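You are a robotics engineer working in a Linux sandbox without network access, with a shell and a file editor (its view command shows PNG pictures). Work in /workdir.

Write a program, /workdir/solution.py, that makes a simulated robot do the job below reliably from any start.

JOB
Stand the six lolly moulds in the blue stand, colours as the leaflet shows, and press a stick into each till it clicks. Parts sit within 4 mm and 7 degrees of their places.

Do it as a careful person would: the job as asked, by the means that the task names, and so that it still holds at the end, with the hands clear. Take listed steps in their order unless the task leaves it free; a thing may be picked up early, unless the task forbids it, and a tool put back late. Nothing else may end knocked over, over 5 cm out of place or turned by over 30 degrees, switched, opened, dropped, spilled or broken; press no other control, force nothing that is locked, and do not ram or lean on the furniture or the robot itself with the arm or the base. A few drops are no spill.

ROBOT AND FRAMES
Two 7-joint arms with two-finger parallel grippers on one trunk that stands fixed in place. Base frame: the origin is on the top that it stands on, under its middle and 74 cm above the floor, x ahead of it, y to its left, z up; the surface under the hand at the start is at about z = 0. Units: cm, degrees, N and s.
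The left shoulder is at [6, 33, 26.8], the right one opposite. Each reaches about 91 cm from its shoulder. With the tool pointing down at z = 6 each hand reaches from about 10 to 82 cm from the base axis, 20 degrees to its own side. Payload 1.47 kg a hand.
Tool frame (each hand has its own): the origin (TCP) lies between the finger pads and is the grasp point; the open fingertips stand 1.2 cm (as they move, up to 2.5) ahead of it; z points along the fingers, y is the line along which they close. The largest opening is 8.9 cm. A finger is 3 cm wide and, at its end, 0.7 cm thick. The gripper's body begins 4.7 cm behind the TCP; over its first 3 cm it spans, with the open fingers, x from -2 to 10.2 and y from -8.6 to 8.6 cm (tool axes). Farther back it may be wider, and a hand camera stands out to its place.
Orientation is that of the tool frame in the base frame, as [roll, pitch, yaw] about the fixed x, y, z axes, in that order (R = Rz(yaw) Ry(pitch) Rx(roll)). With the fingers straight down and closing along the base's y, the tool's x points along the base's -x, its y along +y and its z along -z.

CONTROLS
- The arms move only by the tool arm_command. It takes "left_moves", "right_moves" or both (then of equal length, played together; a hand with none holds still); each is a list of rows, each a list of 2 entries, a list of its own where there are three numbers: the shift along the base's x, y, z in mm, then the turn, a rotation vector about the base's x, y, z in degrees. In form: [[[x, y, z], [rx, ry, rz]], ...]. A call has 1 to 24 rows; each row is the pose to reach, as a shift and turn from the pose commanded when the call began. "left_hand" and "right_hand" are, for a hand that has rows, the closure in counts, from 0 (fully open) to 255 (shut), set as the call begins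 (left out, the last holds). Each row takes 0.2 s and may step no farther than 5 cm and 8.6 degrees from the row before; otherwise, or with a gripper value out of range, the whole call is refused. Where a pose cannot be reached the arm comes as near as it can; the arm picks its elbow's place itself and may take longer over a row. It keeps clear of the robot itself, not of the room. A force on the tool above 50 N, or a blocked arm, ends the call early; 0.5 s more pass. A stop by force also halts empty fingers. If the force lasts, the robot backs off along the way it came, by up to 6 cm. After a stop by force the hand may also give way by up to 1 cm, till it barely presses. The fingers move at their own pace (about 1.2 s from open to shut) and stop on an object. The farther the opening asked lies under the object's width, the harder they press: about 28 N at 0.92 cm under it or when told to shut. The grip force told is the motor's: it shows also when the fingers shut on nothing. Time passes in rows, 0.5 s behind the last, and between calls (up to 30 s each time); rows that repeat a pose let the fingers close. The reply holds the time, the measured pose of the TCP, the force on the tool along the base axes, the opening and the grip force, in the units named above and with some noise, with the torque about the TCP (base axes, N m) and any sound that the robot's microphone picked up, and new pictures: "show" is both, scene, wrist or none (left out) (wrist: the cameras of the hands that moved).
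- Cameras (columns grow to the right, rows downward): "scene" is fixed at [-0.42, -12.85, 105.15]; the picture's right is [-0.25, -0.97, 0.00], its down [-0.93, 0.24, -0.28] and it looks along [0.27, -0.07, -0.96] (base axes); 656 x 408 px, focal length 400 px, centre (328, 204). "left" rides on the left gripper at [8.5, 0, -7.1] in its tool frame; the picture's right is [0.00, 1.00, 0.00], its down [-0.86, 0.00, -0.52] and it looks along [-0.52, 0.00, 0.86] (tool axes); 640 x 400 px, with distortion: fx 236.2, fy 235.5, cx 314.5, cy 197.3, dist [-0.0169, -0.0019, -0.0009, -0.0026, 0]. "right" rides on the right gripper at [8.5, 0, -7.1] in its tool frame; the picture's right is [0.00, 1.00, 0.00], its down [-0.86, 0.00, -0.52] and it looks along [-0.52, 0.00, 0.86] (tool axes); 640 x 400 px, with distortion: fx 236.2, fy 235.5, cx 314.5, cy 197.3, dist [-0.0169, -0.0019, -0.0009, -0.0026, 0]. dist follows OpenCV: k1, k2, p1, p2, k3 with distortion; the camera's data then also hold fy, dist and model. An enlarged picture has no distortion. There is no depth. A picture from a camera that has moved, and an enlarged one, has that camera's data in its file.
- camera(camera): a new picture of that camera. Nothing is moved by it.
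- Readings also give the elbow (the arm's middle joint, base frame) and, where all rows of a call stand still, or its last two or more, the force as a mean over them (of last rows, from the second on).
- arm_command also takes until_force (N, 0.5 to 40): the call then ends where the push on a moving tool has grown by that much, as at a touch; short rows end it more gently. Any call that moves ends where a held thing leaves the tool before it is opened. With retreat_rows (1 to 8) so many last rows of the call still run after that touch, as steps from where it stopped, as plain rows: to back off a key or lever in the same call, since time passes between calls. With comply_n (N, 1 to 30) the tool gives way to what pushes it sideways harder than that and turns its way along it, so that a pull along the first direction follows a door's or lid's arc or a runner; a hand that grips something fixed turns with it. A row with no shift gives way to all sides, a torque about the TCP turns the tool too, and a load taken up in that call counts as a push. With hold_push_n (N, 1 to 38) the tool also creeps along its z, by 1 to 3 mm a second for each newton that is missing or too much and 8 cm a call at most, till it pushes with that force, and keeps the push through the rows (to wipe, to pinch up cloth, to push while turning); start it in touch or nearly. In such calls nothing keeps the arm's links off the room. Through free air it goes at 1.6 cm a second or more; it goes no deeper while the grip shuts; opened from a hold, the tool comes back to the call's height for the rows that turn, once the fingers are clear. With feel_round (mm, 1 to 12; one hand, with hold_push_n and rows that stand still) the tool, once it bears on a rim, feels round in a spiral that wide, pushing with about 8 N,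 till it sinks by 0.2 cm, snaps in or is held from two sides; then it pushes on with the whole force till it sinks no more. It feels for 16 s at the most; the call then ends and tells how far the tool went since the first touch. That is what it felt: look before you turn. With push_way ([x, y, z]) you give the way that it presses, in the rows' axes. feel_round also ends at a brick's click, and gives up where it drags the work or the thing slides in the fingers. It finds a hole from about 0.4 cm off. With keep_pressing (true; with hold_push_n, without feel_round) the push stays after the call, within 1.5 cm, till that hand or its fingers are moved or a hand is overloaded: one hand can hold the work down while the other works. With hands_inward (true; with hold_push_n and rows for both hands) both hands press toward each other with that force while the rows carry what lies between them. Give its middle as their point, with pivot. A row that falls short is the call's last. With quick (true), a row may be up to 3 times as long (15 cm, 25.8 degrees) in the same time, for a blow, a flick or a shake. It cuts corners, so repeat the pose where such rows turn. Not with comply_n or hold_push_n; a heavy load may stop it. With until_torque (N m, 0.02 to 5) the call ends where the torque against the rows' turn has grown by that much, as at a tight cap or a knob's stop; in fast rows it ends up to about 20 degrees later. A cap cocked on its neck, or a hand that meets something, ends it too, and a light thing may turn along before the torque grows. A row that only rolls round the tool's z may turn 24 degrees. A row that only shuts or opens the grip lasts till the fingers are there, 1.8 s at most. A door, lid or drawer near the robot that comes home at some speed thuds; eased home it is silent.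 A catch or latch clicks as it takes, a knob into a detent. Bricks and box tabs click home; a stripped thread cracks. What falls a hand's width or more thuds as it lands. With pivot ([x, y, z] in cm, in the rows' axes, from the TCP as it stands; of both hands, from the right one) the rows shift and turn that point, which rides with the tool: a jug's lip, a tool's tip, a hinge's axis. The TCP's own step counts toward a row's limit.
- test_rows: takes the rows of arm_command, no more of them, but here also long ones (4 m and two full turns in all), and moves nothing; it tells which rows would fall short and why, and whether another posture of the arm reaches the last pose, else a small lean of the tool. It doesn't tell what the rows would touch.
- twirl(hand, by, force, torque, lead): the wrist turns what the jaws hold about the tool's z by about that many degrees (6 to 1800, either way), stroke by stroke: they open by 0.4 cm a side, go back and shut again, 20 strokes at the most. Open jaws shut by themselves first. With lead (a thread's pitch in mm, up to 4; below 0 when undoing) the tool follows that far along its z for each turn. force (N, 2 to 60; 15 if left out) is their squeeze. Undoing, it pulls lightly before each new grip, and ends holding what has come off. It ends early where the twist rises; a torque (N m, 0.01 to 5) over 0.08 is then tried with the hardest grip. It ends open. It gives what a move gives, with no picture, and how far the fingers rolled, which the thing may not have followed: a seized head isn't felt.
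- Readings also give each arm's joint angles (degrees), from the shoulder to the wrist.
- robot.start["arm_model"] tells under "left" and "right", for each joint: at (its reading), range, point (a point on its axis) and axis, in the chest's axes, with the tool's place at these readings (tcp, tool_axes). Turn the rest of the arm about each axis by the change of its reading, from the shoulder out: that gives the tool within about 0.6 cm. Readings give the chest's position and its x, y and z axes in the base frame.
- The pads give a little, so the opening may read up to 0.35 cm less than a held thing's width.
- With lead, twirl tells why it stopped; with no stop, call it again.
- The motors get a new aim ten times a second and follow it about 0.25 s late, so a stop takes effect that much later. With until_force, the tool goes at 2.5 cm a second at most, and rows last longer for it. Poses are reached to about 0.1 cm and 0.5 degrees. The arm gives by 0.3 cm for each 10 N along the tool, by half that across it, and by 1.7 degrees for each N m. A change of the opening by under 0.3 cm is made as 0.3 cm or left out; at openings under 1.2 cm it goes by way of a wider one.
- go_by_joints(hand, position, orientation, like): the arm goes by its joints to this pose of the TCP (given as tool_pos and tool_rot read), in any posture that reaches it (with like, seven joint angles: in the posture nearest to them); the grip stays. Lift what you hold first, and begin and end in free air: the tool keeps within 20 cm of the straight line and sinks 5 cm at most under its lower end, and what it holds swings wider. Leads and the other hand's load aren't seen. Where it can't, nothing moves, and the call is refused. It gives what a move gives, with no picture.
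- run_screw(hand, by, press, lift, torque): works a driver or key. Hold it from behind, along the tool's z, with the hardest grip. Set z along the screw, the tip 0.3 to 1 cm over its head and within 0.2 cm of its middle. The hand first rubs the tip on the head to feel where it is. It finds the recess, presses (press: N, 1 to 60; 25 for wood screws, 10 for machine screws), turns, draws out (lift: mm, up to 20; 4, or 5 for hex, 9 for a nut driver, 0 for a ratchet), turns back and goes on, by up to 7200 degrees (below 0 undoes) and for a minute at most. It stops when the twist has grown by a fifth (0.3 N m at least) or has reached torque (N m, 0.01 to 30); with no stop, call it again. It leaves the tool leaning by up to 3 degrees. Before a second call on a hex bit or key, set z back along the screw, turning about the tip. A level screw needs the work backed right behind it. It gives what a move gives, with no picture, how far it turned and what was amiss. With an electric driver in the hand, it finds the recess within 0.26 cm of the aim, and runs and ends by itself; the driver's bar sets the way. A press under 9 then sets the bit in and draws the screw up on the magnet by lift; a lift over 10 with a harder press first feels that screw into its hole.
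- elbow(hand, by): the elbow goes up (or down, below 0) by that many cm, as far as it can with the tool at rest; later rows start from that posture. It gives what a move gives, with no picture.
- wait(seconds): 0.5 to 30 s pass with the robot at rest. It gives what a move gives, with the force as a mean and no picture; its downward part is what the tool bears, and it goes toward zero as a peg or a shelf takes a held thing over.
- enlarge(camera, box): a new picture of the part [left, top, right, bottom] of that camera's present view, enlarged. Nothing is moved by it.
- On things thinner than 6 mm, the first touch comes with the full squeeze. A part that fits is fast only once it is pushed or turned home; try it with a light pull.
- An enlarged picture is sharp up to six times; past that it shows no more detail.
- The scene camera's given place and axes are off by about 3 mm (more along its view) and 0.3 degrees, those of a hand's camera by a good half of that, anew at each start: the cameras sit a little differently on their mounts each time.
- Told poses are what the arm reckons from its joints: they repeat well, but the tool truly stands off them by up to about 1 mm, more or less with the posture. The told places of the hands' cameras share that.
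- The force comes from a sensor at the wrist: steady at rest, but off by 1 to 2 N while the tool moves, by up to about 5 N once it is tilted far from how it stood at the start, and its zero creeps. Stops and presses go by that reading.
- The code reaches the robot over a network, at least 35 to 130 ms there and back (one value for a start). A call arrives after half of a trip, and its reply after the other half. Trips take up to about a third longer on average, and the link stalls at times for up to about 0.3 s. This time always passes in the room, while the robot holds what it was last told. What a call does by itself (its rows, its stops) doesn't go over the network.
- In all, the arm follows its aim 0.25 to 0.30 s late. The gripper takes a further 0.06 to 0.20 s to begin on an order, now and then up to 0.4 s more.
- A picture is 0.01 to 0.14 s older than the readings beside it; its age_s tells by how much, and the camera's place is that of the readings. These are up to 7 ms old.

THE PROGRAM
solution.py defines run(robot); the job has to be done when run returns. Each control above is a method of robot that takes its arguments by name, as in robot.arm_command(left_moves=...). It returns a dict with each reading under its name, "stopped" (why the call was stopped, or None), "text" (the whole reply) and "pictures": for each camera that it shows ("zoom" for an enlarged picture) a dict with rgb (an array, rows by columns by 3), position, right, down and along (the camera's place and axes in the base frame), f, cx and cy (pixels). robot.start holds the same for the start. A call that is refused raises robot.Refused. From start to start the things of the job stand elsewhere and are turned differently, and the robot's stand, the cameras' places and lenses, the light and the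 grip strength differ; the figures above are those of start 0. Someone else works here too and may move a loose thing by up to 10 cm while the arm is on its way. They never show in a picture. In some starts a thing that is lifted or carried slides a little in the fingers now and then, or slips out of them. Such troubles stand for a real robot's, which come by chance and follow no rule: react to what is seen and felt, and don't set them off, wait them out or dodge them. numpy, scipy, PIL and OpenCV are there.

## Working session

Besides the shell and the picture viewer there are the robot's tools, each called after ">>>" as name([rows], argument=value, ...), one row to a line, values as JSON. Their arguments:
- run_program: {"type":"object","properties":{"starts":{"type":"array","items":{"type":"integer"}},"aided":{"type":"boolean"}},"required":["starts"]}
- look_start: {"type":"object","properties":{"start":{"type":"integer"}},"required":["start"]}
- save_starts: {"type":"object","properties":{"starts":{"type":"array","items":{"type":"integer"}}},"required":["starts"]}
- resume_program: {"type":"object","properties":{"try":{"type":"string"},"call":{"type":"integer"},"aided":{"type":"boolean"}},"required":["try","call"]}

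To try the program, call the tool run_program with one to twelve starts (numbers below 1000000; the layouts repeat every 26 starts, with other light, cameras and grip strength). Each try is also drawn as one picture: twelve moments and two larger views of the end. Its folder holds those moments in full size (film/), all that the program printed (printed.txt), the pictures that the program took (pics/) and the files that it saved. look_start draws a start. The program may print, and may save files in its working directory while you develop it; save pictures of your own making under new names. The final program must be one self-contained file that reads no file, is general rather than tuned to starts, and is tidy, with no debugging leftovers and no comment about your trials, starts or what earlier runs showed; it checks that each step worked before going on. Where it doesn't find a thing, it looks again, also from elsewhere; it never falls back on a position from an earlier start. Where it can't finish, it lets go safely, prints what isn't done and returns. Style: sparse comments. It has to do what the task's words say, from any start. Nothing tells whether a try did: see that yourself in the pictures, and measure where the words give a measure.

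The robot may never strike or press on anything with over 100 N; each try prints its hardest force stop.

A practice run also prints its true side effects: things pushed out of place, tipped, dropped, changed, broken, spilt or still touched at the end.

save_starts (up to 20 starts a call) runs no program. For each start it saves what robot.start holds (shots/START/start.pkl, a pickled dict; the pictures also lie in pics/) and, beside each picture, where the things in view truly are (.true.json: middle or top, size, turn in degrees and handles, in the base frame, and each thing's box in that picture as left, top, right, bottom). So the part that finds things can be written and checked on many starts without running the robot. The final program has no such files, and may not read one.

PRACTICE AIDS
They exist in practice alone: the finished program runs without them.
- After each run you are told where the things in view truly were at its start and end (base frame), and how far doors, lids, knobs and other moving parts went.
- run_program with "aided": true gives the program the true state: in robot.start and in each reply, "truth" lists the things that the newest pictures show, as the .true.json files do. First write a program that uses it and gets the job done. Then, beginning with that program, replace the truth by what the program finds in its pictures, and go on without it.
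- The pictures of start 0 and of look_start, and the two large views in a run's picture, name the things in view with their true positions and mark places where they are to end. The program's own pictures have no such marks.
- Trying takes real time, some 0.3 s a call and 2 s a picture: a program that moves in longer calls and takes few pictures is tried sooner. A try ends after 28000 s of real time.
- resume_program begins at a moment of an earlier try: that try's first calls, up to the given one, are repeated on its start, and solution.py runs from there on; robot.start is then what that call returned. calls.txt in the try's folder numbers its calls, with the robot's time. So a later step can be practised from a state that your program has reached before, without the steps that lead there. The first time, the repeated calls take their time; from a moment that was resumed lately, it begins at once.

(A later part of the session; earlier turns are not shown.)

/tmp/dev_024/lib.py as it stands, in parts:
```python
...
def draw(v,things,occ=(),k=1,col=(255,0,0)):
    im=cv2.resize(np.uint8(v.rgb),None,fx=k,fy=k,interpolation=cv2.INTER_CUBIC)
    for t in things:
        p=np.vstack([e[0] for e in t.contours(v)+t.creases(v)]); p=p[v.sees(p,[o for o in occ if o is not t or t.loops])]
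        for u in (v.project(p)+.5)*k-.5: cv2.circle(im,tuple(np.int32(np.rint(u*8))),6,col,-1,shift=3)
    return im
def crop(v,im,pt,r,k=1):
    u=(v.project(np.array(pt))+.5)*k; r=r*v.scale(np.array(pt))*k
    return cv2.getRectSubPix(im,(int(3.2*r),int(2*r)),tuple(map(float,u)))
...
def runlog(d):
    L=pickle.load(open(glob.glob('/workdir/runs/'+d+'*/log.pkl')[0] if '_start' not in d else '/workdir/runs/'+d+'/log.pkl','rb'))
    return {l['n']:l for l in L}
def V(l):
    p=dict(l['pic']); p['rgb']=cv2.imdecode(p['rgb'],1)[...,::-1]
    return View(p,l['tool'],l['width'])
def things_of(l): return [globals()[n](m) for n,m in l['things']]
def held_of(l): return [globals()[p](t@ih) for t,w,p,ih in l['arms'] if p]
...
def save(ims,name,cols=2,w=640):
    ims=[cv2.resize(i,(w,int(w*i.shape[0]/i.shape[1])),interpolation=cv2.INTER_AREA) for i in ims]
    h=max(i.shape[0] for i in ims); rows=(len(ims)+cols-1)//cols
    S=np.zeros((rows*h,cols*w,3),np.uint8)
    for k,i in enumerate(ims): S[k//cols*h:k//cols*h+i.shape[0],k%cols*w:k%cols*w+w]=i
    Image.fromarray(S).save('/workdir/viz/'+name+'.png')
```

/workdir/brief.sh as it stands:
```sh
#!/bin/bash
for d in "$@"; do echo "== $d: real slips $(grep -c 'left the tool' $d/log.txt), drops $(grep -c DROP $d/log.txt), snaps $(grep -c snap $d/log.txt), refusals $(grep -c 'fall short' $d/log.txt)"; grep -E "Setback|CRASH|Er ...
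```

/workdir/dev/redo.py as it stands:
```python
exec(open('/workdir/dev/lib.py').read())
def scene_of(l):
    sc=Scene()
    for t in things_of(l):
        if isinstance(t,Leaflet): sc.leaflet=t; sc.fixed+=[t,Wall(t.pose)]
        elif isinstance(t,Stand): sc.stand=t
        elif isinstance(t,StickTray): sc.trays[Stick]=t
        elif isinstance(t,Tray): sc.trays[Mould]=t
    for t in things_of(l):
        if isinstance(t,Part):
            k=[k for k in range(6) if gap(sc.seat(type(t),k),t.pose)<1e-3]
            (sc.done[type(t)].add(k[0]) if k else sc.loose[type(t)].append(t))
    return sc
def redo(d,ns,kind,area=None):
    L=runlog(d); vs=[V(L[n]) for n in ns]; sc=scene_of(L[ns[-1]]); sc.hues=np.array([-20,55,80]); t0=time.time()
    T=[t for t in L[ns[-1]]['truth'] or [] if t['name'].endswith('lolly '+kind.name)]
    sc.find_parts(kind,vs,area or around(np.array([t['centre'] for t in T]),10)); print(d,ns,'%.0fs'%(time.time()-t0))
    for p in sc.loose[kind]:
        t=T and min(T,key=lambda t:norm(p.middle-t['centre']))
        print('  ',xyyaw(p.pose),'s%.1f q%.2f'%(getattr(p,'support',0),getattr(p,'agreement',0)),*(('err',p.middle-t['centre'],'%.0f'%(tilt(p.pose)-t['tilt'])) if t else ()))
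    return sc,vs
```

>>> run_program(starts=[34,35,36,37,38,40,41,42,43,44,45,46])

```text
start 34: the program ran to its end; ended at 719 s after 360 calls; force stops 0; side effects: none; picture: runs/025_start34/film.png
truly, at the start (base frame, cm): lolly stand middle [29.9, -29.1, 1.8], turned -94.0 degrees; carrot lolly mould middle [33.3, -1.9, 4.5], turned -75.0 degrees; mango lolly mould middle [30.8, -9.0, 4.5], turned -90.0 degrees; berry lolly mould middle [33.6, 5.1, 4.5], turned -146.0 degrees; carrot lolly mould middle [21.9, 7.3, 4.5], turned 135.0 degrees; mango lolly mould middle [10.9, 3.9, 4.0], turned 129.0 degrees; berry lolly mould middle [19.5, -7.2, 4.5], turned 175.0 degrees; lolly stick middle [33.3, -46.1, 2.7], turned -177.0 degrees; lolly stick middle [31.4, -57.5, 6.0], turned -87.0 degrees; lolly stick middle [30.2, -65.7, 6.0], turned 118.0 degrees; lolly stick middle [23.1, -48.5, 2.6], turned 88.0 degrees; lolly stick middle [11.9, -50.5, 2.1], turned 24.0 degrees; lolly stick middle [19.4, -61.5, 2.6], turned 108.0 degrees; smoothie lollies leaflet middle [50.3, -17.9, 13.3], turned -93.0 degrees; white mould tray middle [25.8, -1.5, 0.7], turned -90.0 degrees; white stick tray middle [26.4, -57.8, 3.1], turned -87.0 degrees
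truly, at the end (base frame, cm): lolly stand middle [29.9, -29.3, 1.8], turned -95.0 degrees; carrot lolly mould middle [27.0, -21.8, 4.8], turned -95.0 degrees; mango lolly mould middle [33.6, -29.6, 4.8], turned -95.0 degrees; berry lolly mould middle [33.0, -36.8, 4.8], turned -95.0 degrees; carrot lolly mould middle [34.2, -22.4, 4.8], turned 85.0 degrees; mango lolly mould middle [26.4, -29.0, 4.8], turned 86.0 degrees; berry lolly mould middle [25.8, -36.2, 4.8], turned 85.0 degrees; lolly stick middle [33.0, -36.8, 7.9], turned 85.0 degrees; lolly stick middle [34.2, -22.4, 7.9], turned -95.0 degrees; lolly stick middle [33.6, -29.6, 7.9], turned 86.0 degrees; lolly stick middle [25.8, -36.2, 7.9], turned 86.0 degrees; lolly stick middle [26.4, -29.0, 7.9], turned 85.0 degrees; lolly stick middle [27.0, -21.8, 7.9], turned 86.0 degrees; white stick tray middle [26.5, -57.7, 3.1], turned -87.0 degrees
cpu 45 pics 55

start 35: the program ran to its end; ended at 771 s after 412 calls; force stops 0; side effects: none; picture: runs/025_start35/film.png
truly, at the start (base frame, cm): lolly stand middle [40.4, -29.5, 1.8], turned -94.0 degrees; carrot lolly mould middle [42.3, -3.1, 4.5], turned -93.0 degrees; mango lolly mould middle [43.9, -12.7, 4.5], turned -53.0 degrees; berry lolly mould middle [42.7, 4.4, 4.5], turned -93.0 degrees; carrot lolly mould middle [36.0, -10.0, 4.5], turned -87.0 degrees; mango lolly mould middle [34.8, -2.8, 4.5], turned -46.0 degrees; berry lolly mould middle [20.5, -10.1, 4.0], turned 0.0 degrees; lolly stick middle [39.7, -49.1, 6.0], turned -91.0 degrees; lolly stick middle [41.5, -56.0, 5.9], turned -93.0 degrees; lolly stick middle [37.0, -61.6, 2.6], turned 179.0 degrees; lolly stick middle [27.7, -45.0, 2.6], turned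 -6.0 degrees; lolly stick middle [25.8, -57.9, 2.6], turned 64.0 degrees; lolly stick middle [32.0, -65.8, 2.6], turned 109.0 degrees; white stick tray middle [34.6, -56.6, 3.1], turned -91.0 degrees; white mould tray middle [37.3, -2.8, 0.7], turned -93.0 degrees; smoothie lollies leaflet middle [61.3, -28.9, 13.3], turned -91.0 degrees
truly, at the end (base frame, cm): lolly stand middle [40.4, -29.5, 1.8], turned -94.0 degrees; carrot lolly mould middle [37.4, -22.1, 4.8], turned -94.0 degrees; mango lolly mould middle [36.9, -29.3, 4.8], turned 86.0 degrees; berry lolly mould middle [43.4, -36.8, 4.8], turned -94.0 degrees; carrot lolly mould middle [44.6, -22.6, 4.8], turned -94.0 degrees; mango lolly mould middle [44.0, -29.8, 4.8], turned -95.0 degrees; berry lolly mould middle [36.3, -36.4, 4.8], turned 85.0 degrees; lolly stick middle [44.6, -22.6, 7.9], turned -94.0 degrees; lolly stick middle [44.0, -29.8, 7.9], turned -94.0 degrees; lolly stick middle [36.9, -29.3, 7.9], turned 86.0 degrees; lolly stick middle [36.3, -36.4, 7.9], turned 85.0 degrees; lolly stick middle [43.4, -36.8, 7.9], turned 86.0 degrees; lolly stick middle [37.4, -22.1, 7.9], turned 86.0 degrees; white stick tray middle [34.6, -56.6, 3.1], turned -91.0 degrees
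Setback: the mould no longer lies as it did.
Setback: the mould does not go in.
cpu 71 pics 72

start 36: the program ran to its end; ended at 729 s after 366 calls; force stops 0; side effects: none; picture: runs/025_start36/film.png
truly, at the start (base frame, cm): lolly stand middle [38.5, -28.2, 1.8], turned 92.0 degrees; carrot lolly mould middle [26.0, -17.8, 4.0], turned -24.0 degrees; mango lolly mould middle [43.0, -2.4, 4.5], turned 110.0 degrees; berry lolly mould middle [42.5, 7.2, 4.5], turned 116.0 degrees; carrot lolly mould middle [23.0, 2.8, 4.0], turned -85.0 degrees; mango lolly mould middle [33.8, -8.9, 4.5], turned -46.0 degrees; berry lolly mould middle [22.9, -9.1, 4.0], turned -97.0 degrees; lolly stick middle [36.1, -46.9, 2.6], turned -65.0 degrees; lolly stick middle [39.8, -55.6, 6.0], turned -91.0 degrees; lolly stick middle [39.6, -63.1, 6.0], turned -91.0 degrees; lolly stick middle [21.6, -44.4, 1.8], turned 61.0 degrees; lolly stick middle [29.8, -55.4, 6.0], turned -91.0 degrees; lolly stick middle [29.6, -62.9, 6.0], turned -91.0 degrees; white stick tray middle [34.8, -55.5, 3.1], turned -91.0 degrees; white mould tray middle [35.8, -1.5, 0.7], turned -90.0 degrees; smoothie lollies leaflet middle [61.1, -32.7, 13.3], turned -89.0 degrees
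truly, at the end (base frame, cm): lolly stand middle [38.5, -28.2, 1.8], turned 92.0 degrees; carrot lolly mould middle [41.9, -20.9, 4.8], turned -88.0 degrees; mango lolly mould middle [42.1, -28.2, 4.8], turned 92.0 degrees; berry lolly mould middle [42.4, -35.3, 4.8], turned 92.0 degrees; carrot lolly mould middle [34.6, -21.2, 4.8], turned -88.0 degrees; mango lolly mould middle [34.9, -28.3, 4.8], turned 92.0 degrees; berry lolly mould middle [35.2, -35.5, 4.8], turned -88.0 degrees; lolly stick middle [34.9, -28.3, 7.9], turned 92.0 degrees; lolly stick middle [42.4, -35.3, 7.9], turned -88.0 degrees; lolly stick middle [42.1, -28.2, 7.9], turned -87.0 degrees; lolly stick middle [35.2, -35.5, 7.9], turned 91.0 degrees; lolly stick middle [34.6, -21.2, 7.9], turned -88.0 degrees; lolly stick middle [41.9, -20.9, 7.9], turned -88.0 degrees; white stick tray middle [34.8, -55.5, 3.1], turned -91.0 degrees
Setback: the mould no longer lies as it did.
Setback: the mould has left the hand.
cpu 80 pics 63

start 37: the program ran to its end; ended at 681 s after 343 calls; force stops 0; side effects: none; picture: runs/025_start37/film.png
truly, at the start (base frame, cm): lolly stand middle [35.3, -30.6, 1.8], turned 6.0 degrees; carrot lolly mould middle [43.8, -1.9, 4.5], turned -84.0 degrees; mango lolly mould middle [42.0, -8.3, 4.5], turned -140.0 degrees; berry lolly mould middle [40.6, 7.1, 4.5], turned -67.0 degrees; carrot lolly mould middle [22.9, -7.9, 4.0], turned -100.0 degrees; mango lolly mould middle [20.0, 7.0, 4.0], turned 85.0 degrees; berry lolly mould middle [31.2, -1.0, 4.5], turned -92.0 degrees; lolly stick middle [38.0, -50.9, 2.6], turned -128.0 degrees; lolly stick middle [41.8, -57.4, 6.0], turned -84.0 degrees; lolly stick middle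 [42.5, -64.9, 6.0], turned -84.0 degrees; lolly stick middle [22.9, -50.1, 1.8], turned 84.0 degrees; lolly stick middle [35.5, -60.7, 2.6], turned -11.0 degrees; lolly stick middle [36.3, -67.3, 2.5], turned -59.0 degrees; white mould tray middle [36.2, -1.2, 0.7], turned -92.0 degrees; smoothie lollies leaflet middle [61.2, -25.9, 13.3], turned -87.0 degrees; white stick tray middle [36.8, -57.9, 3.1], turned -84.0 degrees
truly, at the end (base frame, cm): lolly stand middle [35.4, -30.6, 1.8], turned 6.0 degrees; carrot lolly mould middle [42.9, -33.4, 4.8], turned -174.0 degrees; mango lolly mould middle [35.1, -27.0, 4.8], turned -174.0 degrees; berry lolly mould middle [28.6, -34.9, 4.8], turned 6.0 degrees; carrot lolly mould middle [42.2, -26.2, 4.8], turned -174.0 degrees; mango lolly mould middle [35.8, -34.2, 4.8], turned 6.0 degrees; berry lolly mould middle [27.9, -27.8, 4.8], turned -174.0 degrees; lolly stick middle [27.9, -27.7, 7.9], turned -174.0 degrees; lolly stick middle [42.9, -33.4, 7.9], turned 6.0 degrees; lolly stick middle [35.8, -34.2, 7.9], turned 4.0 degrees; lolly stick middle [28.6, -34.9, 7.9], turned 6.0 degrees; lolly stick middle [42.2, -26.2, 7.9], turned 6.0 degrees; lolly stick middle [35.1, -27.0, 7.9], turned -174.0 degrees; white stick tray middle [36.8, -57.9, 3.1], turned -84.0 degrees
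cpu 44 pics 55

start 38: the program ran to its end; ended at 910 s after 477 calls; force stops 0; side effects: none; picture: runs/025_start38/film.png
truly, at the start (base frame, cm): lolly stand middle [35.9, -28.3, 1.8], turned -13.0 degrees; carrot lolly mould middle [42.4, 0.1, 4.5], turned 20.0 degrees; mango lolly mould middle [43.7, -10.5, 4.5], turned 134.0 degrees; berry lolly mould middle [43.6, 8.8, 4.5], turned 171.0 degrees; carrot lolly mould middle [19.5, -4.2, 4.0], turned 18.0 degrees; mango lolly mould middle [28.1, 3.9, 4.5], turned 82.0 degrees; berry lolly mould middle [31.5, -9.0, 4.5], turned 114.0 degrees; lolly stick middle [40.6, -48.0, 6.0], turned -91.0 degrees; lolly stick middle [36.9, -53.7, 2.6], turned 106.0 degrees; lolly stick middle [40.5, -63.0, 6.0], turned -91.0 degrees; lolly stick middle [22.0, -48.6, 2.1], turned -64.0 degrees; lolly stick middle [26.6, -62.2, 2.9], turned 148.0 degrees; lolly stick middle [34.7, -62.6, 2.6], turned -31.0 degrees; white mould tray middle [37.0, -0.9, 0.7], turned -92.0 degrees; smoothie lollies leaflet middle [61.6, -26.9, 13.3], turned -93.0 degrees; white stick tray middle [35.6, -55.4, 3.1], turned -91.0 degrees
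truly, at the end (base frame, cm): lolly stand middle [35.9, -28.3, 1.8], turned -13.0 degrees; carrot lolly mould middle [28.1, -30.2, 4.8], turned -13.0 degrees; mango lolly mould middle [36.8, -24.8, 4.8], turned 167.0 degrees; berry lolly mould middle [43.7, -26.4, 4.8], turned 167.0 degrees; carrot lolly mould middle [29.7, -23.2, 4.8], turned -13.0 degrees; mango lolly mould middle [35.0, -31.8, 4.8], turned -13.0 degrees; berry lolly mould middle [42.2, -33.4, 4.8], turned -13.0 degrees; lolly stick middle [36.8, -24.8, 7.9], turned -12.0 degrees; lolly stick middle [43.7, -26.4, 7.9], turned 167.0 degrees; lolly stick middle [29.7, -23.2, 7.9], turned -13.0 degrees; lolly stick middle [42.2, -33.4, 7.9], turned 167.0 degrees; lolly stick middle [28.1, -30.2, 7.9], turned -13.0 degrees; lolly stick middle [35.0, -31.8, 7.9], turned 167.0 degrees; white stick tray middle [35.6, -55.4, 3.1], turned -91.0 degrees
Setback: the stick has left the hand.
cpu 73 pics 83

start 40: the program ran to its end; ended at 634 s after 331 calls; force stops 0; side effects: none; picture: runs/025_start40/film.png
truly, at the start (base frame, cm): lolly stand middle [25.1, -28.9, 1.8], turned -85.0 degrees; carrot lolly mould middle [31.2, -2.2, 4.5], turned -93.0 degrees; mango lolly mould middle [31.4, -8.2, 4.5], turned -19.0 degrees; berry lolly mould middle [33.1, 3.1, 4.5], turned 174.0 degrees; carrot lolly mould middle [20.7, -9.0, 4.5], turned -93.0 degrees; mango lolly mould middle [24.4, 5.1, 4.5], turned 138.0 degrees; lolly stick middle [13.0, -48.1, 2.1], turned -105.0 degrees; lolly stick middle [31.1, -49.0, 6.0], turned 83.0 degrees; lolly stick middle [34.6, -61.9, 2.6], turned 172.0 degrees; lolly stick middle [21.0, -49.7, 6.0], turned -87.0 degrees; lolly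 stick middle [21.4, -57.2, 6.0], turned -87.0 degrees; lolly stick middle [21.7, -64.7, 6.0], turned -87.0 degrees; white mould tray middle [26.2, -1.9, 0.7], turned -93.0 degrees; smoothie lollies leaflet middle [50.9, -25.2, 13.3], turned -87.0 degrees; white stick tray middle [26.3, -56.9, 3.1], turned -87.0 degrees
truly, at the end (base frame, cm): lolly stand middle [25.1, -28.9, 1.8], turned -86.0 degrees; carrot lolly mould middle [28.2, -21.5, 4.8], turned -85.0 degrees; mango lolly mould middle [28.7, -28.5, 4.8], turned -86.0 degrees; berry lolly mould middle [29.3, -35.8, 4.8], turned 95.0 degrees; carrot lolly mould middle [21.0, -21.9, 4.8], turned 95.0 degrees; mango lolly mould middle [21.6, -29.1, 4.8], turned 94.0 degrees; berry lolly mould middle [22.2, -36.4, 4.8], turned 94.0 degrees; lolly stick middle [22.2, -36.4, 7.9], turned -85.0 degrees; lolly stick middle [28.7, -28.5, 7.9], turned 95.0 degrees; lolly stick middle [21.6, -29.1, 7.9], turned -86.0 degrees; lolly stick middle [21.0, -21.9, 7.9], turned 94.0 degrees; lolly stick middle [29.3, -35.8, 7.9], turned -86.0 degrees; lolly stick middle [28.2, -21.5, 7.9], turned -86.0 degrees; white stick tray middle [26.4, -56.9, 3.1], turned -87.0 degrees
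cpu 45 pics 54

start 41: the program ran to its end; ended at 665 s after 338 calls; force stops 0; side effects: none; picture: runs/025_start41/film.png
truly, at the start (base frame, cm): lolly stand middle [38.7, -29.0, 1.8], turned 84.0 degrees; carrot lolly mould middle [40.2, -0.7, 4.5], turned -87.0 degrees; mango lolly mould middle [40.5, -8.2, 4.5], turned -87.0 degrees; berry lolly mould middle [39.8, 6.8, 4.5], turned -87.0 degrees; carrot lolly mould middle [34.8, -8.5, 4.5], turned 114.0 degrees; mango lolly mould middle [28.5, -9.5, 4.5], turned 93.0 degrees; berry lolly mould middle [30.2, -1.2, 4.5], turned -87.0 degrees; lolly stick middle [37.6, -48.3, 2.5], turned -160.0 degrees; lolly stick middle [40.8, -56.5, 6.0], turned -90.0 degrees; lolly stick middle [40.8, -64.0, 6.0], turned -90.0 degrees; lolly stick middle [23.0, -47.2, 2.1], turned -87.0 degrees; lolly stick middle [26.8, -56.0, 2.6], turned 129.0 degrees; lolly stick middle [34.1, -60.8, 2.6], turned -91.0 degrees; white mould tray middle [35.2, -0.9, 0.7], turned -87.0 degrees; smoothie lollies leaflet middle [61.2, -23.2, 13.3], turned -91.0 degrees; white stick tray middle [35.8, -56.5, 3.1], turned -90.0 degrees
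truly, at the end (base frame, cm): lolly stand middle [38.7, -29.1, 1.8], turned 84.0 degrees; carrot lolly mould middle [43.1, -22.4, 4.8], turned -96.0 degrees; mango lolly mould middle [42.2, -29.5, 4.8], turned -96.0 degrees; berry lolly mould middle [41.5, -36.7, 4.8], turned -96.0 degrees; carrot lolly mould middle [35.9, -21.6, 4.8], turned 84.0 degrees; mango lolly mould middle [35.1, -28.8, 4.8], turned 84.0 degrees; berry lolly mould middle [34.4, -35.9, 4.8], turned -96.0 degrees; lolly stick middle [34.4, -35.9, 7.9], turned 84.0 degrees; lolly stick middle [43.1, -22.4, 7.9], turned -96.0 degrees; lolly stick middle [42.2, -29.5, 7.9], turned -95.0 degrees; lolly stick middle [35.1, -28.8, 7.9], turned 85.0 degrees; lolly stick middle [35.9, -21.6, 7.9], turned 84.0 degrees; lolly stick middle [41.5, -36.7, 7.9], turned -96.0 degrees; white stick tray middle [35.8, -56.5, 3.1], turned -90.0 degrees
cpu 45 pics 55

start 42: the program ran to its end; ended at 625 s after 325 calls; force stops 0; side effects: none; picture: runs/025_start42/film.png
truly, at the start (base frame, cm): lolly stand middle [33.9, -27.6, 1.8], turned 153.0 degrees; carrot lolly mould middle [42.4, -1.5, 4.5], turned -91.0 degrees; mango lolly mould middle [42.3, -9.0, 4.5], turned -91.0 degrees; berry lolly mould middle [44.0, 8.0, 4.5], turned 139.0 degrees; carrot lolly mould middle [37.8, -1.0, 4.5], turned -83.0 degrees; mango lolly mould middle [20.6, 1.5, 4.0], turned -42.0 degrees; berry lolly mould middle [30.3, 3.2, 4.5], turned -132.0 degrees; lolly stick middle [40.0, -49.5, 6.0], turned -95.0 degrees; lolly stick middle [39.4, -57.0, 6.0], turned -95.0 degrees; lolly stick middle [34.8, -66.3, 2.6], turned 1.0 degrees; lolly stick middle [32.1, -45.9, 3.1], turned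 83.0 degrees; lolly stick middle [26.0, -50.0, 2.6], turned 63.0 degrees; lolly stick middle [28.8, -63.6, 6.0], turned -95.0 degrees; white mould tray middle [37.4, -1.4, 0.7], turned -91.0 degrees; white stick tray middle [34.4, -56.6, 3.1], turned -95.0 degrees; smoothie lollies leaflet middle [61.6, -33.2, 13.3], turned -95.0 degrees
truly, at the end (base frame, cm): lolly stand middle [33.9, -27.6, 1.8], turned 153.0 degrees; carrot lolly mould middle [29.2, -21.2, 4.8], turned 153.0 degrees; mango lolly mould middle [35.6, -24.4, 4.8], turned -27.0 degrees; berry lolly mould middle [42.0, -27.6, 4.8], turned 153.0 degrees; carrot lolly mould middle [25.9, -27.6, 4.8], turned 153.0 degrees; mango lolly mould middle [32.3, -30.8, 4.8], turned 154.0 degrees; berry lolly mould middle [38.7, -34.1, 4.8], turned 153.0 degrees; lolly stick middle [35.6, -24.4, 7.9], turned -27.0 degrees; lolly stick middle [42.0, -27.6, 7.9], turned -27.0 degrees; lolly stick middle [25.9, -27.6, 7.9], turned -27.0 degrees; lolly stick middle [32.3, -30.8, 7.9], turned 153.0 degrees; lolly stick middle [38.7, -34.1, 7.9], turned 154.0 degrees; lolly stick middle [29.2, -21.2, 7.9], turned -27.0 degrees; white stick tray middle [34.4, -56.6, 3.1], turned -95.0 degrees
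cpu 43 pics 54

start 43: the program ran to its end; ended at 784 s after 424 calls; force stops 0; side effects: none; picture: runs/025_start43/film.png
truly, at the start (base frame, cm): lolly stand middle [34.0, -32.0, 1.8], turned -20.0 degrees; carrot lolly mould middle [41.9, -0.4, 4.5], turned -86.0 degrees; mango lolly mould middle [44.3, -9.0, 4.5], turned -13.0 degrees; berry lolly mould middle [40.4, 6.7, 4.5], turned 114.0 degrees; carrot lolly mould middle [21.1, -5.1, 4.0], turned 83.0 degrees; mango lolly mould middle [30.1, -2.8, 4.5], turned 110.0 degrees; berry lolly mould middle [38.0, -10.6, 4.5], turned 98.0 degrees; lolly stick middle [21.3, -54.1, 2.1], turned 16.0 degrees; lolly stick middle [40.8, -56.5, 6.0], turned -90.0 degrees; lolly stick middle [40.8, -48.9, 6.0], turned 75.0 degrees; lolly stick middle [30.8, -49.0, 6.0], turned -90.0 degrees; lolly stick middle [34.0, -55.2, 2.6], turned 160.0 degrees; lolly stick middle [27.6, -61.3, 2.6], turned 15.0 degrees; white mould tray middle [37.0, -0.7, 0.7], turned -86.0 degrees; smoothie lollies leaflet middle [61.7, -31.6, 13.3], turned -87.0 degrees; white stick tray middle [35.8, -56.5, 3.1], turned -90.0 degrees
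truly, at the end (base frame, cm): lolly stand middle [34.1, -32.0, 1.8], turned -20.0 degrees; carrot lolly mould middle [28.6, -26.2, 4.8], turned -20.0 degrees; mango lolly mould middle [35.4, -28.6, 4.8], turned -20.0 degrees; berry lolly mould middle [42.2, -31.0, 4.8], turned -20.0 degrees; carrot lolly mould middle [26.1, -32.9, 4.8], turned -20.0 degrees; mango lolly mould middle [32.9, -35.4, 4.8], turned -20.0 degrees; berry lolly mould middle [39.7, -37.9, 4.8], turned -20.0 degrees; lolly stick middle [39.7, -37.9, 7.9], turned -20.0 degrees; lolly stick middle [28.6, -26.2, 7.9], turned -21.0 degrees; lolly stick middle [35.4, -28.6, 7.9], turned 161.0 degrees; lolly stick middle [42.2, -31.0, 7.9], turned -20.0 degrees; lolly stick middle [26.1, -32.9, 7.9], turned -21.0 degrees; lolly stick middle [32.9, -35.4, 7.9], turned -20.0 degrees; white stick tray middle [35.4, -56.8, 3.1], turned -89.0 degrees
Setback: the mould has left the hand.
Setback: the fingers met something on their way to the stick.
Setback: the fingers met something on their way to the stick.
cpu 62 pics 71

start 44: the program ran to its end; ended at 878 s after 450 calls; force stops 0; side effects: none; picture: runs/025_start44/film.png
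truly, at the start (base frame, cm): lolly stand middle [36.4, -28.5, 1.8], turned -92.0 degrees; carrot lolly mould middle [40.6, -1.1, 4.5], turned -87.0 degrees; mango lolly mould middle [45.0, -8.4, 4.5], turned -94.0 degrees; berry lolly mould middle [40.2, 6.4, 4.5], turned -87.0 degrees; carrot lolly mould middle [33.8, 4.3, 4.5], turned -55.0 degrees; mango lolly mould middle [27.1, 3.5, 4.5], turned -137.0 degrees; berry lolly mould middle [33.7, -3.4, 4.5], turned 5.0 degrees; lolly stick middle [39.7, -47.9, 6.0], turned -88.0 degrees; lolly stick middle [39.9, -55.4, 6.0], turned -88.0 degrees; lolly stick middle [40.1, -62.9, 6.0], turned -88.0 degrees; lolly stick middle [25.2, -46.5, 2.6], turned 107.0 degrees; lolly stick middle [27.3, -53.6, 2.6], turned -169.0 degrees; lolly stick middle [23.0, -63.7, 2.8], turned -51.0 degrees; white mould tray middle [35.6, -1.4, 0.7], turned -87.0 degrees; smoothie lollies leaflet middle [62.6, -30.1, 13.3], turned -89.0 degrees; white stick tray middle [34.9, -55.5, 3.1], turned -88.0 degrees
truly, at the end (base frame, cm): lolly stand middle [36.4, -28.6, 1.8], turned -92.0 degrees; carrot lolly mould middle [40.3, -21.5, 4.8], turned -92.0 degrees; mango lolly mould middle [40.0, -28.7, 4.8], turned -92.0 degrees; berry lolly mould middle [39.8, -36.0, 4.8], turned -92.0 degrees; carrot lolly mould middle [33.0, -21.2, 4.8], turned -92.0 degrees; mango lolly mould middle [32.9, -28.4, 4.8], turned 88.0 degrees; berry lolly mould middle [32.6, -35.7, 4.8], turned 88.0 degrees; lolly stick middle [39.8, -36.0, 7.9], turned -91.0 degrees; lolly stick middle [40.3, -21.5, 7.9], turned -91.0 degrees; lolly stick middle [40.0, -28.7, 7.9], turned -92.0 degrees; lolly stick middle [33.0, -21.2, 7.9], turned -92.0 degrees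; lolly stick middle [32.6, -35.7, 7.9], turned 88.0 degrees; lolly stick middle [32.9, -28.4, 7.9], turned 88.0 degrees; white stick tray middle [34.9, -55.5, 3.1], turned -88.0 degrees
Setback: the mould has left the hand.
Setback: the mould has left the hand.
Setback: the stick has left the hand.
cpu 80 pics 78

start 45: the program ran to its end; ended at 758 s after 376 calls; force stops 0; side effects: none; picture: runs/025_start45/film.png
truly, at the start (base frame, cm): lolly stand middle [38.9, -28.6, 1.8], turned -78.0 degrees; carrot lolly mould middle [45.2, -1.3, 4.5], turned 94.0 degrees; mango lolly mould middle [41.1, -9.0, 4.5], turned -90.0 degrees; berry lolly mould middle [44.0, 7.9, 4.5], turned -131.0 degrees; carrot lolly mould middle [34.1, -8.4, 4.5], turned 1.0 degrees; mango lolly mould middle [20.6, 0.7, 4.0], turned -155.0 degrees; berry lolly mould middle [38.0, 2.0, 4.5], turned 61.0 degrees; lolly stick middle [43.5, -48.9, 2.5], turned 151.0 degrees; lolly stick middle [37.3, -57.0, 2.6], turned -24.0 degrees; lolly stick middle [35.7, -65.7, 2.5], turned -41.0 degrees; lolly stick middle [22.4, -52.4, 2.1], turned -39.0 degrees; lolly stick middle [30.8, -56.5, 6.0], turned -90.0 degrees; lolly stick middle [26.7, -62.6, 2.6], turned 123.0 degrees; white mould tray middle [36.1, -1.5, 0.7], turned -90.0 degrees; smoothie lollies leaflet middle [61.1, -26.4, 13.3], turned -87.0 degrees; white stick tray middle [35.8, -56.5, 3.1], turned -90.0 degrees
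truly, at the end (base frame, cm): lolly stand middle [38.9, -28.7, 1.8], turned -77.0 degrees; carrot lolly mould middle [33.8, -22.5, 4.8], turned 103.0 degrees; mango lolly mould middle [42.4, -27.9, 4.8], turned -77.0 degrees; berry lolly mould middle [44.0, -34.9, 4.8], turned -78.0 degrees; carrot lolly mould middle [40.9, -20.9, 4.8], turned -77.0 degrees; mango lolly mould middle [35.4, -29.5, 4.8], turned -78.0 degrees; berry lolly mould middle [37.0, -36.5, 4.8], turned 102.0 degrees; lolly stick middle [44.0, -34.9, 7.9], turned 102.0 degrees; lolly stick middle [37.0, -36.5, 7.9], turned 102.0 degrees; lolly stick middle [35.4, -29.5, 7.9], turned -78.0 degrees; lolly stick middle [33.8, -22.5, 7.9], turned 103.0 degrees; lolly stick middle [40.9, -20.9, 7.9], turned -77.0 degrees; lolly stick middle [42.4, -27.9, 7.9], turned 103.0 degrees; white stick tray middle [35.8, -56.5, 3.1], turned -90.0 degrees
cpu 49 pics 57

start 46: the program ran to its end; ended at 584 s after 312 calls; force stops 0; side effects: none; picture: runs/025_start46/film.png
truly, at the start (base frame, cm): lolly stand middle [39.3, -28.3, 1.8], turned -92.0 degrees; carrot lolly mould middle [43.7, -2.7, 4.5], turned 44.0 degrees; mango lolly mould middle [44.1, -11.1, 4.5], turned -90.0 degrees; berry lolly mould middle [41.8, 4.9, 4.5], turned -47.0 degrees; carrot lolly mould middle [36.9, -3.0, 4.5], turned -31.0 degrees; mango lolly mould middle [21.0, -1.5, 4.0], turned 33.0 degrees; berry lolly mould middle [19.5, 6.1, 4.0], turned 28.0 degrees; lolly stick middle [42.0, -46.7, 2.5], turned -145.0 degrees; lolly stick middle [40.8, -56.5, 6.0], turned -90.0 degrees; lolly stick middle [40.8, -64.0, 6.0], turned -90.0 degrees; lolly stick middle [32.4, -45.4, 2.7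], turned -174.0 degrees; lolly stick middle [30.8, -56.5, 6.0], turned -90.0 degrees; lolly stick middle [30.8, -64.0, 6.0], turned -90.0 degrees; smoothie lollies leaflet middle [59.6, -22.0, 13.3], turned -90.0 degrees; white mould tray middle [35.8, -1.5, 0.7], turned -90.0 degrees; white stick tray middle [35.8, -56.5, 3.1], turned -90.0 degrees
truly, at the end (base frame, cm): lolly stand middle [39.3, -28.5, 1.8], turned -92.0 degrees; carrot lolly mould middle [43.2, -21.5, 4.8], turned 88.0 degrees; mango lolly mould middle [43.0, -28.7, 4.8], turned -92.0 degrees; berry lolly mould middle [42.7, -35.9, 4.8], turned -92.0 degrees; carrot lolly mould middle [35.9, -21.2, 4.8], turned -92.0 degrees; mango lolly mould middle [35.8, -28.5, 4.8], turned 88.0 degrees; berry lolly mould middle [35.5, -35.6, 4.8], turned 88.0 degrees; lolly stick middle [35.5, -35.6, 7.9], turned 88.0 degrees; lolly stick middle [43.0, -28.7, 7.9], turned -92.0 degrees; lolly stick middle [35.9, -21.2, 7.9], turned -92.0 degrees; lolly stick middle [35.8, -28.5, 7.9], turned 88.0 degrees; lolly stick middle [43.2, -21.5, 7.9], turned -92.0 degrees; lolly stick middle [42.7, -35.9, 7.9], turned -92.0 degrees; white stick tray middle [35.7, -56.5, 3.1], turned -90.0 degrees
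Setback: the mould no longer lies as it did.
cpu 42 pics 58
```

```bash
cd /workdir && N=8 ./brief.sh runs/025_start*; grep -n -B28 -A16 "does not go in" runs/025_start35/log.txt | cut -c1-210
```

```text
== runs/025_start34: real slips 0, drops 0, snaps 6, refusals 3
== runs/025_start35: real slips 0, drops 0, snaps 6, refusals 0
      1 #91 follow mould False (34.83 -2.90 0.63 y-45 t0.3)  sup 0.5 left 0.0 Mo0.45 Mo0.00 Mo0.29
      1    #131 right uf 5 row 18 :  [] [36.78, -29.24, 10.43] [-0.4, -0.3, -1.2] w 3.02
      1    #138 right uf 5 row 18 :  [] [36.82, -29.26, 10.38] [-0.4, -0.1, -1.1] w 3.02
      1    #145 right uf 5 row 17 :  [] [36.83, -29.16, 10.51] [-0.4, -0.2, -0.7] w 3.02
      1 Setback: the mould does not go in.
== runs/025_start36: real slips 1, drops 0, snaps 6, refusals 0
      1 #57 follow mould False (23.09 2.59 -0.16 y-120 t0.0)  sup 12.9 left 1.7 Mo0.53 Mo0.13
== runs/025_start37: real slips 0, drops 0, snaps 6, refusals 0
== runs/025_start38: real slips 1, drops 0, snaps 6, refusals 0
== runs/025_start40: real slips 0, drops 0, snaps 6, refusals 0
== runs/025_start41: real slips 0, drops 0, snaps 6, refusals 0
== runs/025_start42: real slips 0, drops 0, snaps 6, refusals 0
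== runs/025_start43: real slips 1, drops 0, snaps 6, refusals 0
      1    #90 right uf 5 row 18 :  [] [26.39, -33.06, 9.66] [-0.2, 0.1, -0.4] w 3.03
      1    #301 right uf 6 row 10 :  [] [27.78, -62.75, 8.16] [-0.7, -0.4, 2.1] w 6.73
      1 Setback: the fingers met something on their way to the stick.
      1    #322 right uf 6 row 7 :  [] [28.77, -65.74, 8.67] [-0.9, -0.2, 2.0] w 3.85
      1 Setback: the fingers met something on their way to the stick.
      1    #345 right uf 6 row 16 :  [] [26.92, -59.0, 4.55] [-1.3, 0.0, 0.8] w 2.81
== runs/025_start44: real slips 3, drops 0, snaps 6, refusals 0
== runs/025_start45: real slips 0, drops 0, snaps 6, refusals 0
== runs/025_start46: real slips 0, drops 0, snaps 6, refusals 0
      1 #141 follow mould False (19.58 6.05 0.06 y28 t0.3)  sup 15.7 left 2.7 Mo0.39
      1    #165 right uf 5 row 18 :  [] [35.54, -35.64, 10.53] [1.1, -1.0, 0.0] w 3.04
38-     (43.56 -12.70 0.63 y126 t0.3) s11.9 q0.38 81.108864 
39-     (34.69 -2.81 0.72 y136 t0.1) s8.3 q0.34 82.00571
40-#104 follow mould True (34.69 -2.80 0.68 y135 t0.1)  sup 9.4 left 0.0 Mo0.43 Mo0.48 Mo0.36
41-#107 closed right top 3.1 open 4.9 cost 0.00 room 1.00 w 3.02 (34.62 -2.79 7.95 y135 t179.8) j [61, 4, -14, 139, 1, 36, -90]
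42-#111 held right top d [-0.11 -0.03  0.28] [-0.2  0.7  0.2]  1 Mo0.44
43-#111 stand True (40.34 -29.52 -0.07 y-94 t0.1) St0.52
44-#111 aim 1 (43.99 -29.68 8.21 y86 t179.3) 
45-   #114 right uf 4 row 12 :  [] [44.02, -29.65, 8.24] [-0.3, 0.4, -0.3] w 3.02
46-#117 stand True (40.34 -29.57 -0.06 y-94 t0.1) St0.53
47-#117 seat mould 1 [-0.02 -0.01  0.01]  Mo0.46
48-#117 ======== done mould 1 True clock 218.1
49-#122 follow mould True (43.83 -12.77 0.58 y128 t0.3)  sup 8.2 left 0.0 Mo0.31
50-#125 closed right top 3.1 open 4.9 cost 0.00 room 1.00 w 3.02 (43.85 -12.73 7.81 y-53 t179.9) j [7, 7, 20, 136, -4, 36, 83]
51-#129 held right top d [-0.03 -0.03  0.2 ] [-0.2  0.5 -0.2]  1 Mo0.48
52-#129 stand True (40.42 -29.42 -0.05 y-94 t0.1) St0.56
53-#129 aim 4 (36.81 -29.19 8.16 y-95 t179.4) 
54-   #131 right uf 5 row 18 :  [] [36.78, -29.24, 10.43] [-0.4, -0.3, -1.2] w 3.02
55-#132 held right top d [-0.08 -0.09  0.32] [-0.3  1.6 -0.2]  1 Mo0.53
56-#136 held right top d [-0.07 -0.03  0.32] [-0.   1.6  0.1]  1 Mo0.52
57-#136 stand True (40.41 -29.44 -0.05 y-94 t0.1) St0.55
58-#136 aim 4 (36.79 -29.25 8.27 y-94 t178.3) 
59-   #138 right uf 5 row 18 :  [] [36.82, -29.26, 10.38] [-0.4, -0.1, -1.1] w 3.02
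60-#139 held right top d [-0.06 -0.04  0.31] [-0.   1.7  0.2]  1 Mo0.56
61-#143 held right top d [-0.07  0.01  0.32] [0.1 1.8 0.2]  1 Mo0.52
62-#143 stand True (40.37 -29.38 -0.05 y-95 t0.1) St0.55
63-#143 aim 4 (36.79 -29.19 8.27 y-94 t178.1) 
64-   #145 right uf 5 row 17 :  [] [36.83, -29.16, 10.51] [-0.4, -0.2, -0.7] w 3.02
65-#146 held right top d [-0.1  -0.03  0.34] [-0.1  2.1  0.3]  1 Mo0.56
66:Setback: the mould does not go in.
67-   #153 right uf 3 row 16 :  [] [17.03, 3.05, 7.35] [-0.5, 0.5, -0.3] w 3.02
68-#164 found mould [30.58 54.58 -7.75 16.25] 
69-     (20.52 -10.02 0.26 y-179 t0.2) s17.9 q0.28 -20.358913 
70-     (42.54 4.38 0.60 y87 t0.1) s11.4 q0.41 -21.018396
71-#173 found mould [  5.    32.52 -22.01  14.94] 
72-     (42.54 4.38 0.60 y87 t0.1) s11.4 q0.41 -21.018396 
73-     (20.32 -10.16 0.26 y-1 t0.5) s16.8 q0.29 -21.547228 
74-     (16.95 2.59 0.14 y90 t0.1) s11.1 q0.32 81.606674
75-#176 follow mould True (16.99 2.72 0.11 y91 t0.1)  sup 14.3 left 0.0 Mo0.39 Mo0.43
76-#179 closed right top 3.1 open 4.9 cost 0.00 room 1.00 w 3.02 (17.02 2.71 7.35 y91 t179.7) j [71, -1, 2, 147, 0, 33, -17]
77-#183 held right top d [ 0.07 -0.03  0.22] [-0.1  0.5  0.5]  1 Mo0.40
78-#183 stand True (40.27 -29.49 -0.04 y-95 t0.1) St0.55
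79-#183 aim 4 (36.71 -29.28 8.19 y86 t179.6) 
80-   #186 right uf 4 row 15 :  [] [36.76, -29.25, 8.15] [-0.9, 0.6, 0.2] w 3.02
81-#189 stand True (40.26 -29.53 -0.04 y-95 t0.1) St0.54
82-#189 seat mould 4 [-0.02  0.03  0.01]  Mo0.48
```

```bash
cd /workdir && cat > /tmp/t1.py <<'E'
exec(open('/workdir/dev/redo.py').read())
L=runlog('025_start35')
ims=[]
for n in (129,132,139,146):
    v=V(L[n]); h=held_of(L[n]); 
    ims.append(crop(v,draw(v,[t for t in things_of(L[n]) if isinstance(t,Stand)]+h,h,2),[36.8,-29.25,4],5,2))
save(ims,'a',2,700)
E
python /tmp/t1.py; grep -E "^#(12[6-9]|13[0-9]|14[0-6]) " runs/025_start35/moves.txt; grep -h "uf 5" runs/02[0-5]*/log.txt | awk '{print $1,$2,$6,$(NF-5),$(NF-4),$(NF-3),$(NF-2),$NF}' | wc -l; grep -h -B1 "uf 5" runs/019*/log.txt runs/020*/log.txt runs/025*/log.txt | cut -c1-120 | head -50
```

```text
#126 right 10 [43.82, -12.72, 19.08] [-179.9, 0.1, -52.5] j[7, -6, 21, 129, 2, 56, 79] el[8, -31, 56] w3.02 F[-0.8, 0.5, -1.3]
#128 right 8 [36.78, -29.3, 19.97] [179.9, 0.1, -94.5] j[-4, -31, 10, 150, 6, 61, 96] el[-4, -31, 55] w3.02 F[-0.6, 0.2, -1.1]
#130 right 4 [36.79, -29.17, 16.7] [-179.8, 0.8, -94.5] j[-4, -28, 10, 154, 7, 54, 96] el[-3, -31, 55] w3.02 F[-0.3, 0.5, -0.8]
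#131 right 19 [36.78, -29.24, 10.43] [-179.9, 0.7, -94.5] j[-5, -20, 12, 159, 7, 40, 96] el[1, -32, 56] w3.02 F[-0.4, -0.3, -1.2]
#133 right 7 [36.9, -29.12, 20.06] [-179.8, 0.3, -94.5] j[-5, -31, 11, 150, 7, 61, 96] el[-5, -31, 55] w3.02 F[-0.2, 0.0, -1.2]
#135 right 1 [36.78, -29.25, 20.28] [-179.7, 1.5, -94.5] j[-5, -31, 10, 150, 7, 61, 95] el[-5, -31, 54] w3.02 F[-0.3, 0.1, -1.2]
#137 right 4 [36.77, -29.25, 16.76] [-179.7, 1.5, -94.5] j[-5, -28, 10, 154, 8, 54, 94] el[-3, -31, 55] w3.02 F[-0.4, 0.0, -1.1]
#138 right 19 [36.82, -29.26, 10.38] [-179.8, 1.5, -94.5] j[-5, -20, 12, 159, 8, 40, 94] el[1, -32, 56] w3.02 F[-0.4, -0.1, -1.1]
#140 right 7 [36.74, -29.22, 20.33] [179.6, 2.1, -94.0] j[-5, -31, 10, 149, 8, 62, 94] el[-5, -31, 55] w3.02 F[-0.2, -0.1, -0.9]
#142 right 1 [36.75, -29.21, 20.31] [179.6, 2.1, -94.0] j[-5, -31, 10, 149, 8, 62, 94] el[-4, -31, 55] w3.02 F[-0.2, 0.0, -0.8]
#144 right 4 [36.8, -29.16, 16.79] [-180.0, 2.0, -94.5] j[-5, -28, 11, 154, 9, 54, 94] el[-3, -31, 55] w3.02 F[-0.4, 0.4, -1.0]
#145 right 19 [36.83, -29.16, 10.51] [-180.0, 2.0, -94.5] j[-5, -20, 12, 159, 9, 40, 94] el[1, -31, 56] w3.02 F[-0.4, -0.2, -0.7]
31
#129 aim 4 (36.81 -29.19 8.16 y-95 t179.4) 
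   #131 right uf 5 row 18 :  [] [36.78, -29.24, 10.43] [-0.4, -0.3, -1.2] w 3.02
--
#136 aim 4 (36.79 -29.25 8.27 y-94 t178.3) 
   #138 right uf 5 row 18 :  [] [36.82, -29.26, 10.38] [-0.4, -0.1, -1.1] w 3.02
--
#143 aim 4 (36.79 -29.19 8.27 y-94 t178.1) 
   #145 right uf 5 row 17 :  [] [36.83, -29.16, 10.51] [-0.4, -0.2, -0.7] w 3.02
--
#88 aim 3 (26.45 -33.08 7.78 y-20 t167.9) 
   #90 right uf 5 row 18 :  [] [26.39, -33.06, 9.66] [-0.2, 0.1, -0.4] w 3.03
--
#163 aim 5 (35.46 -35.60 8.38 y-93 t177.0) 
   #165 right uf 5 row 18 :  [] [35.54, -35.64, 10.53] [1.1, -1.0, 0.0] w 3.04
```

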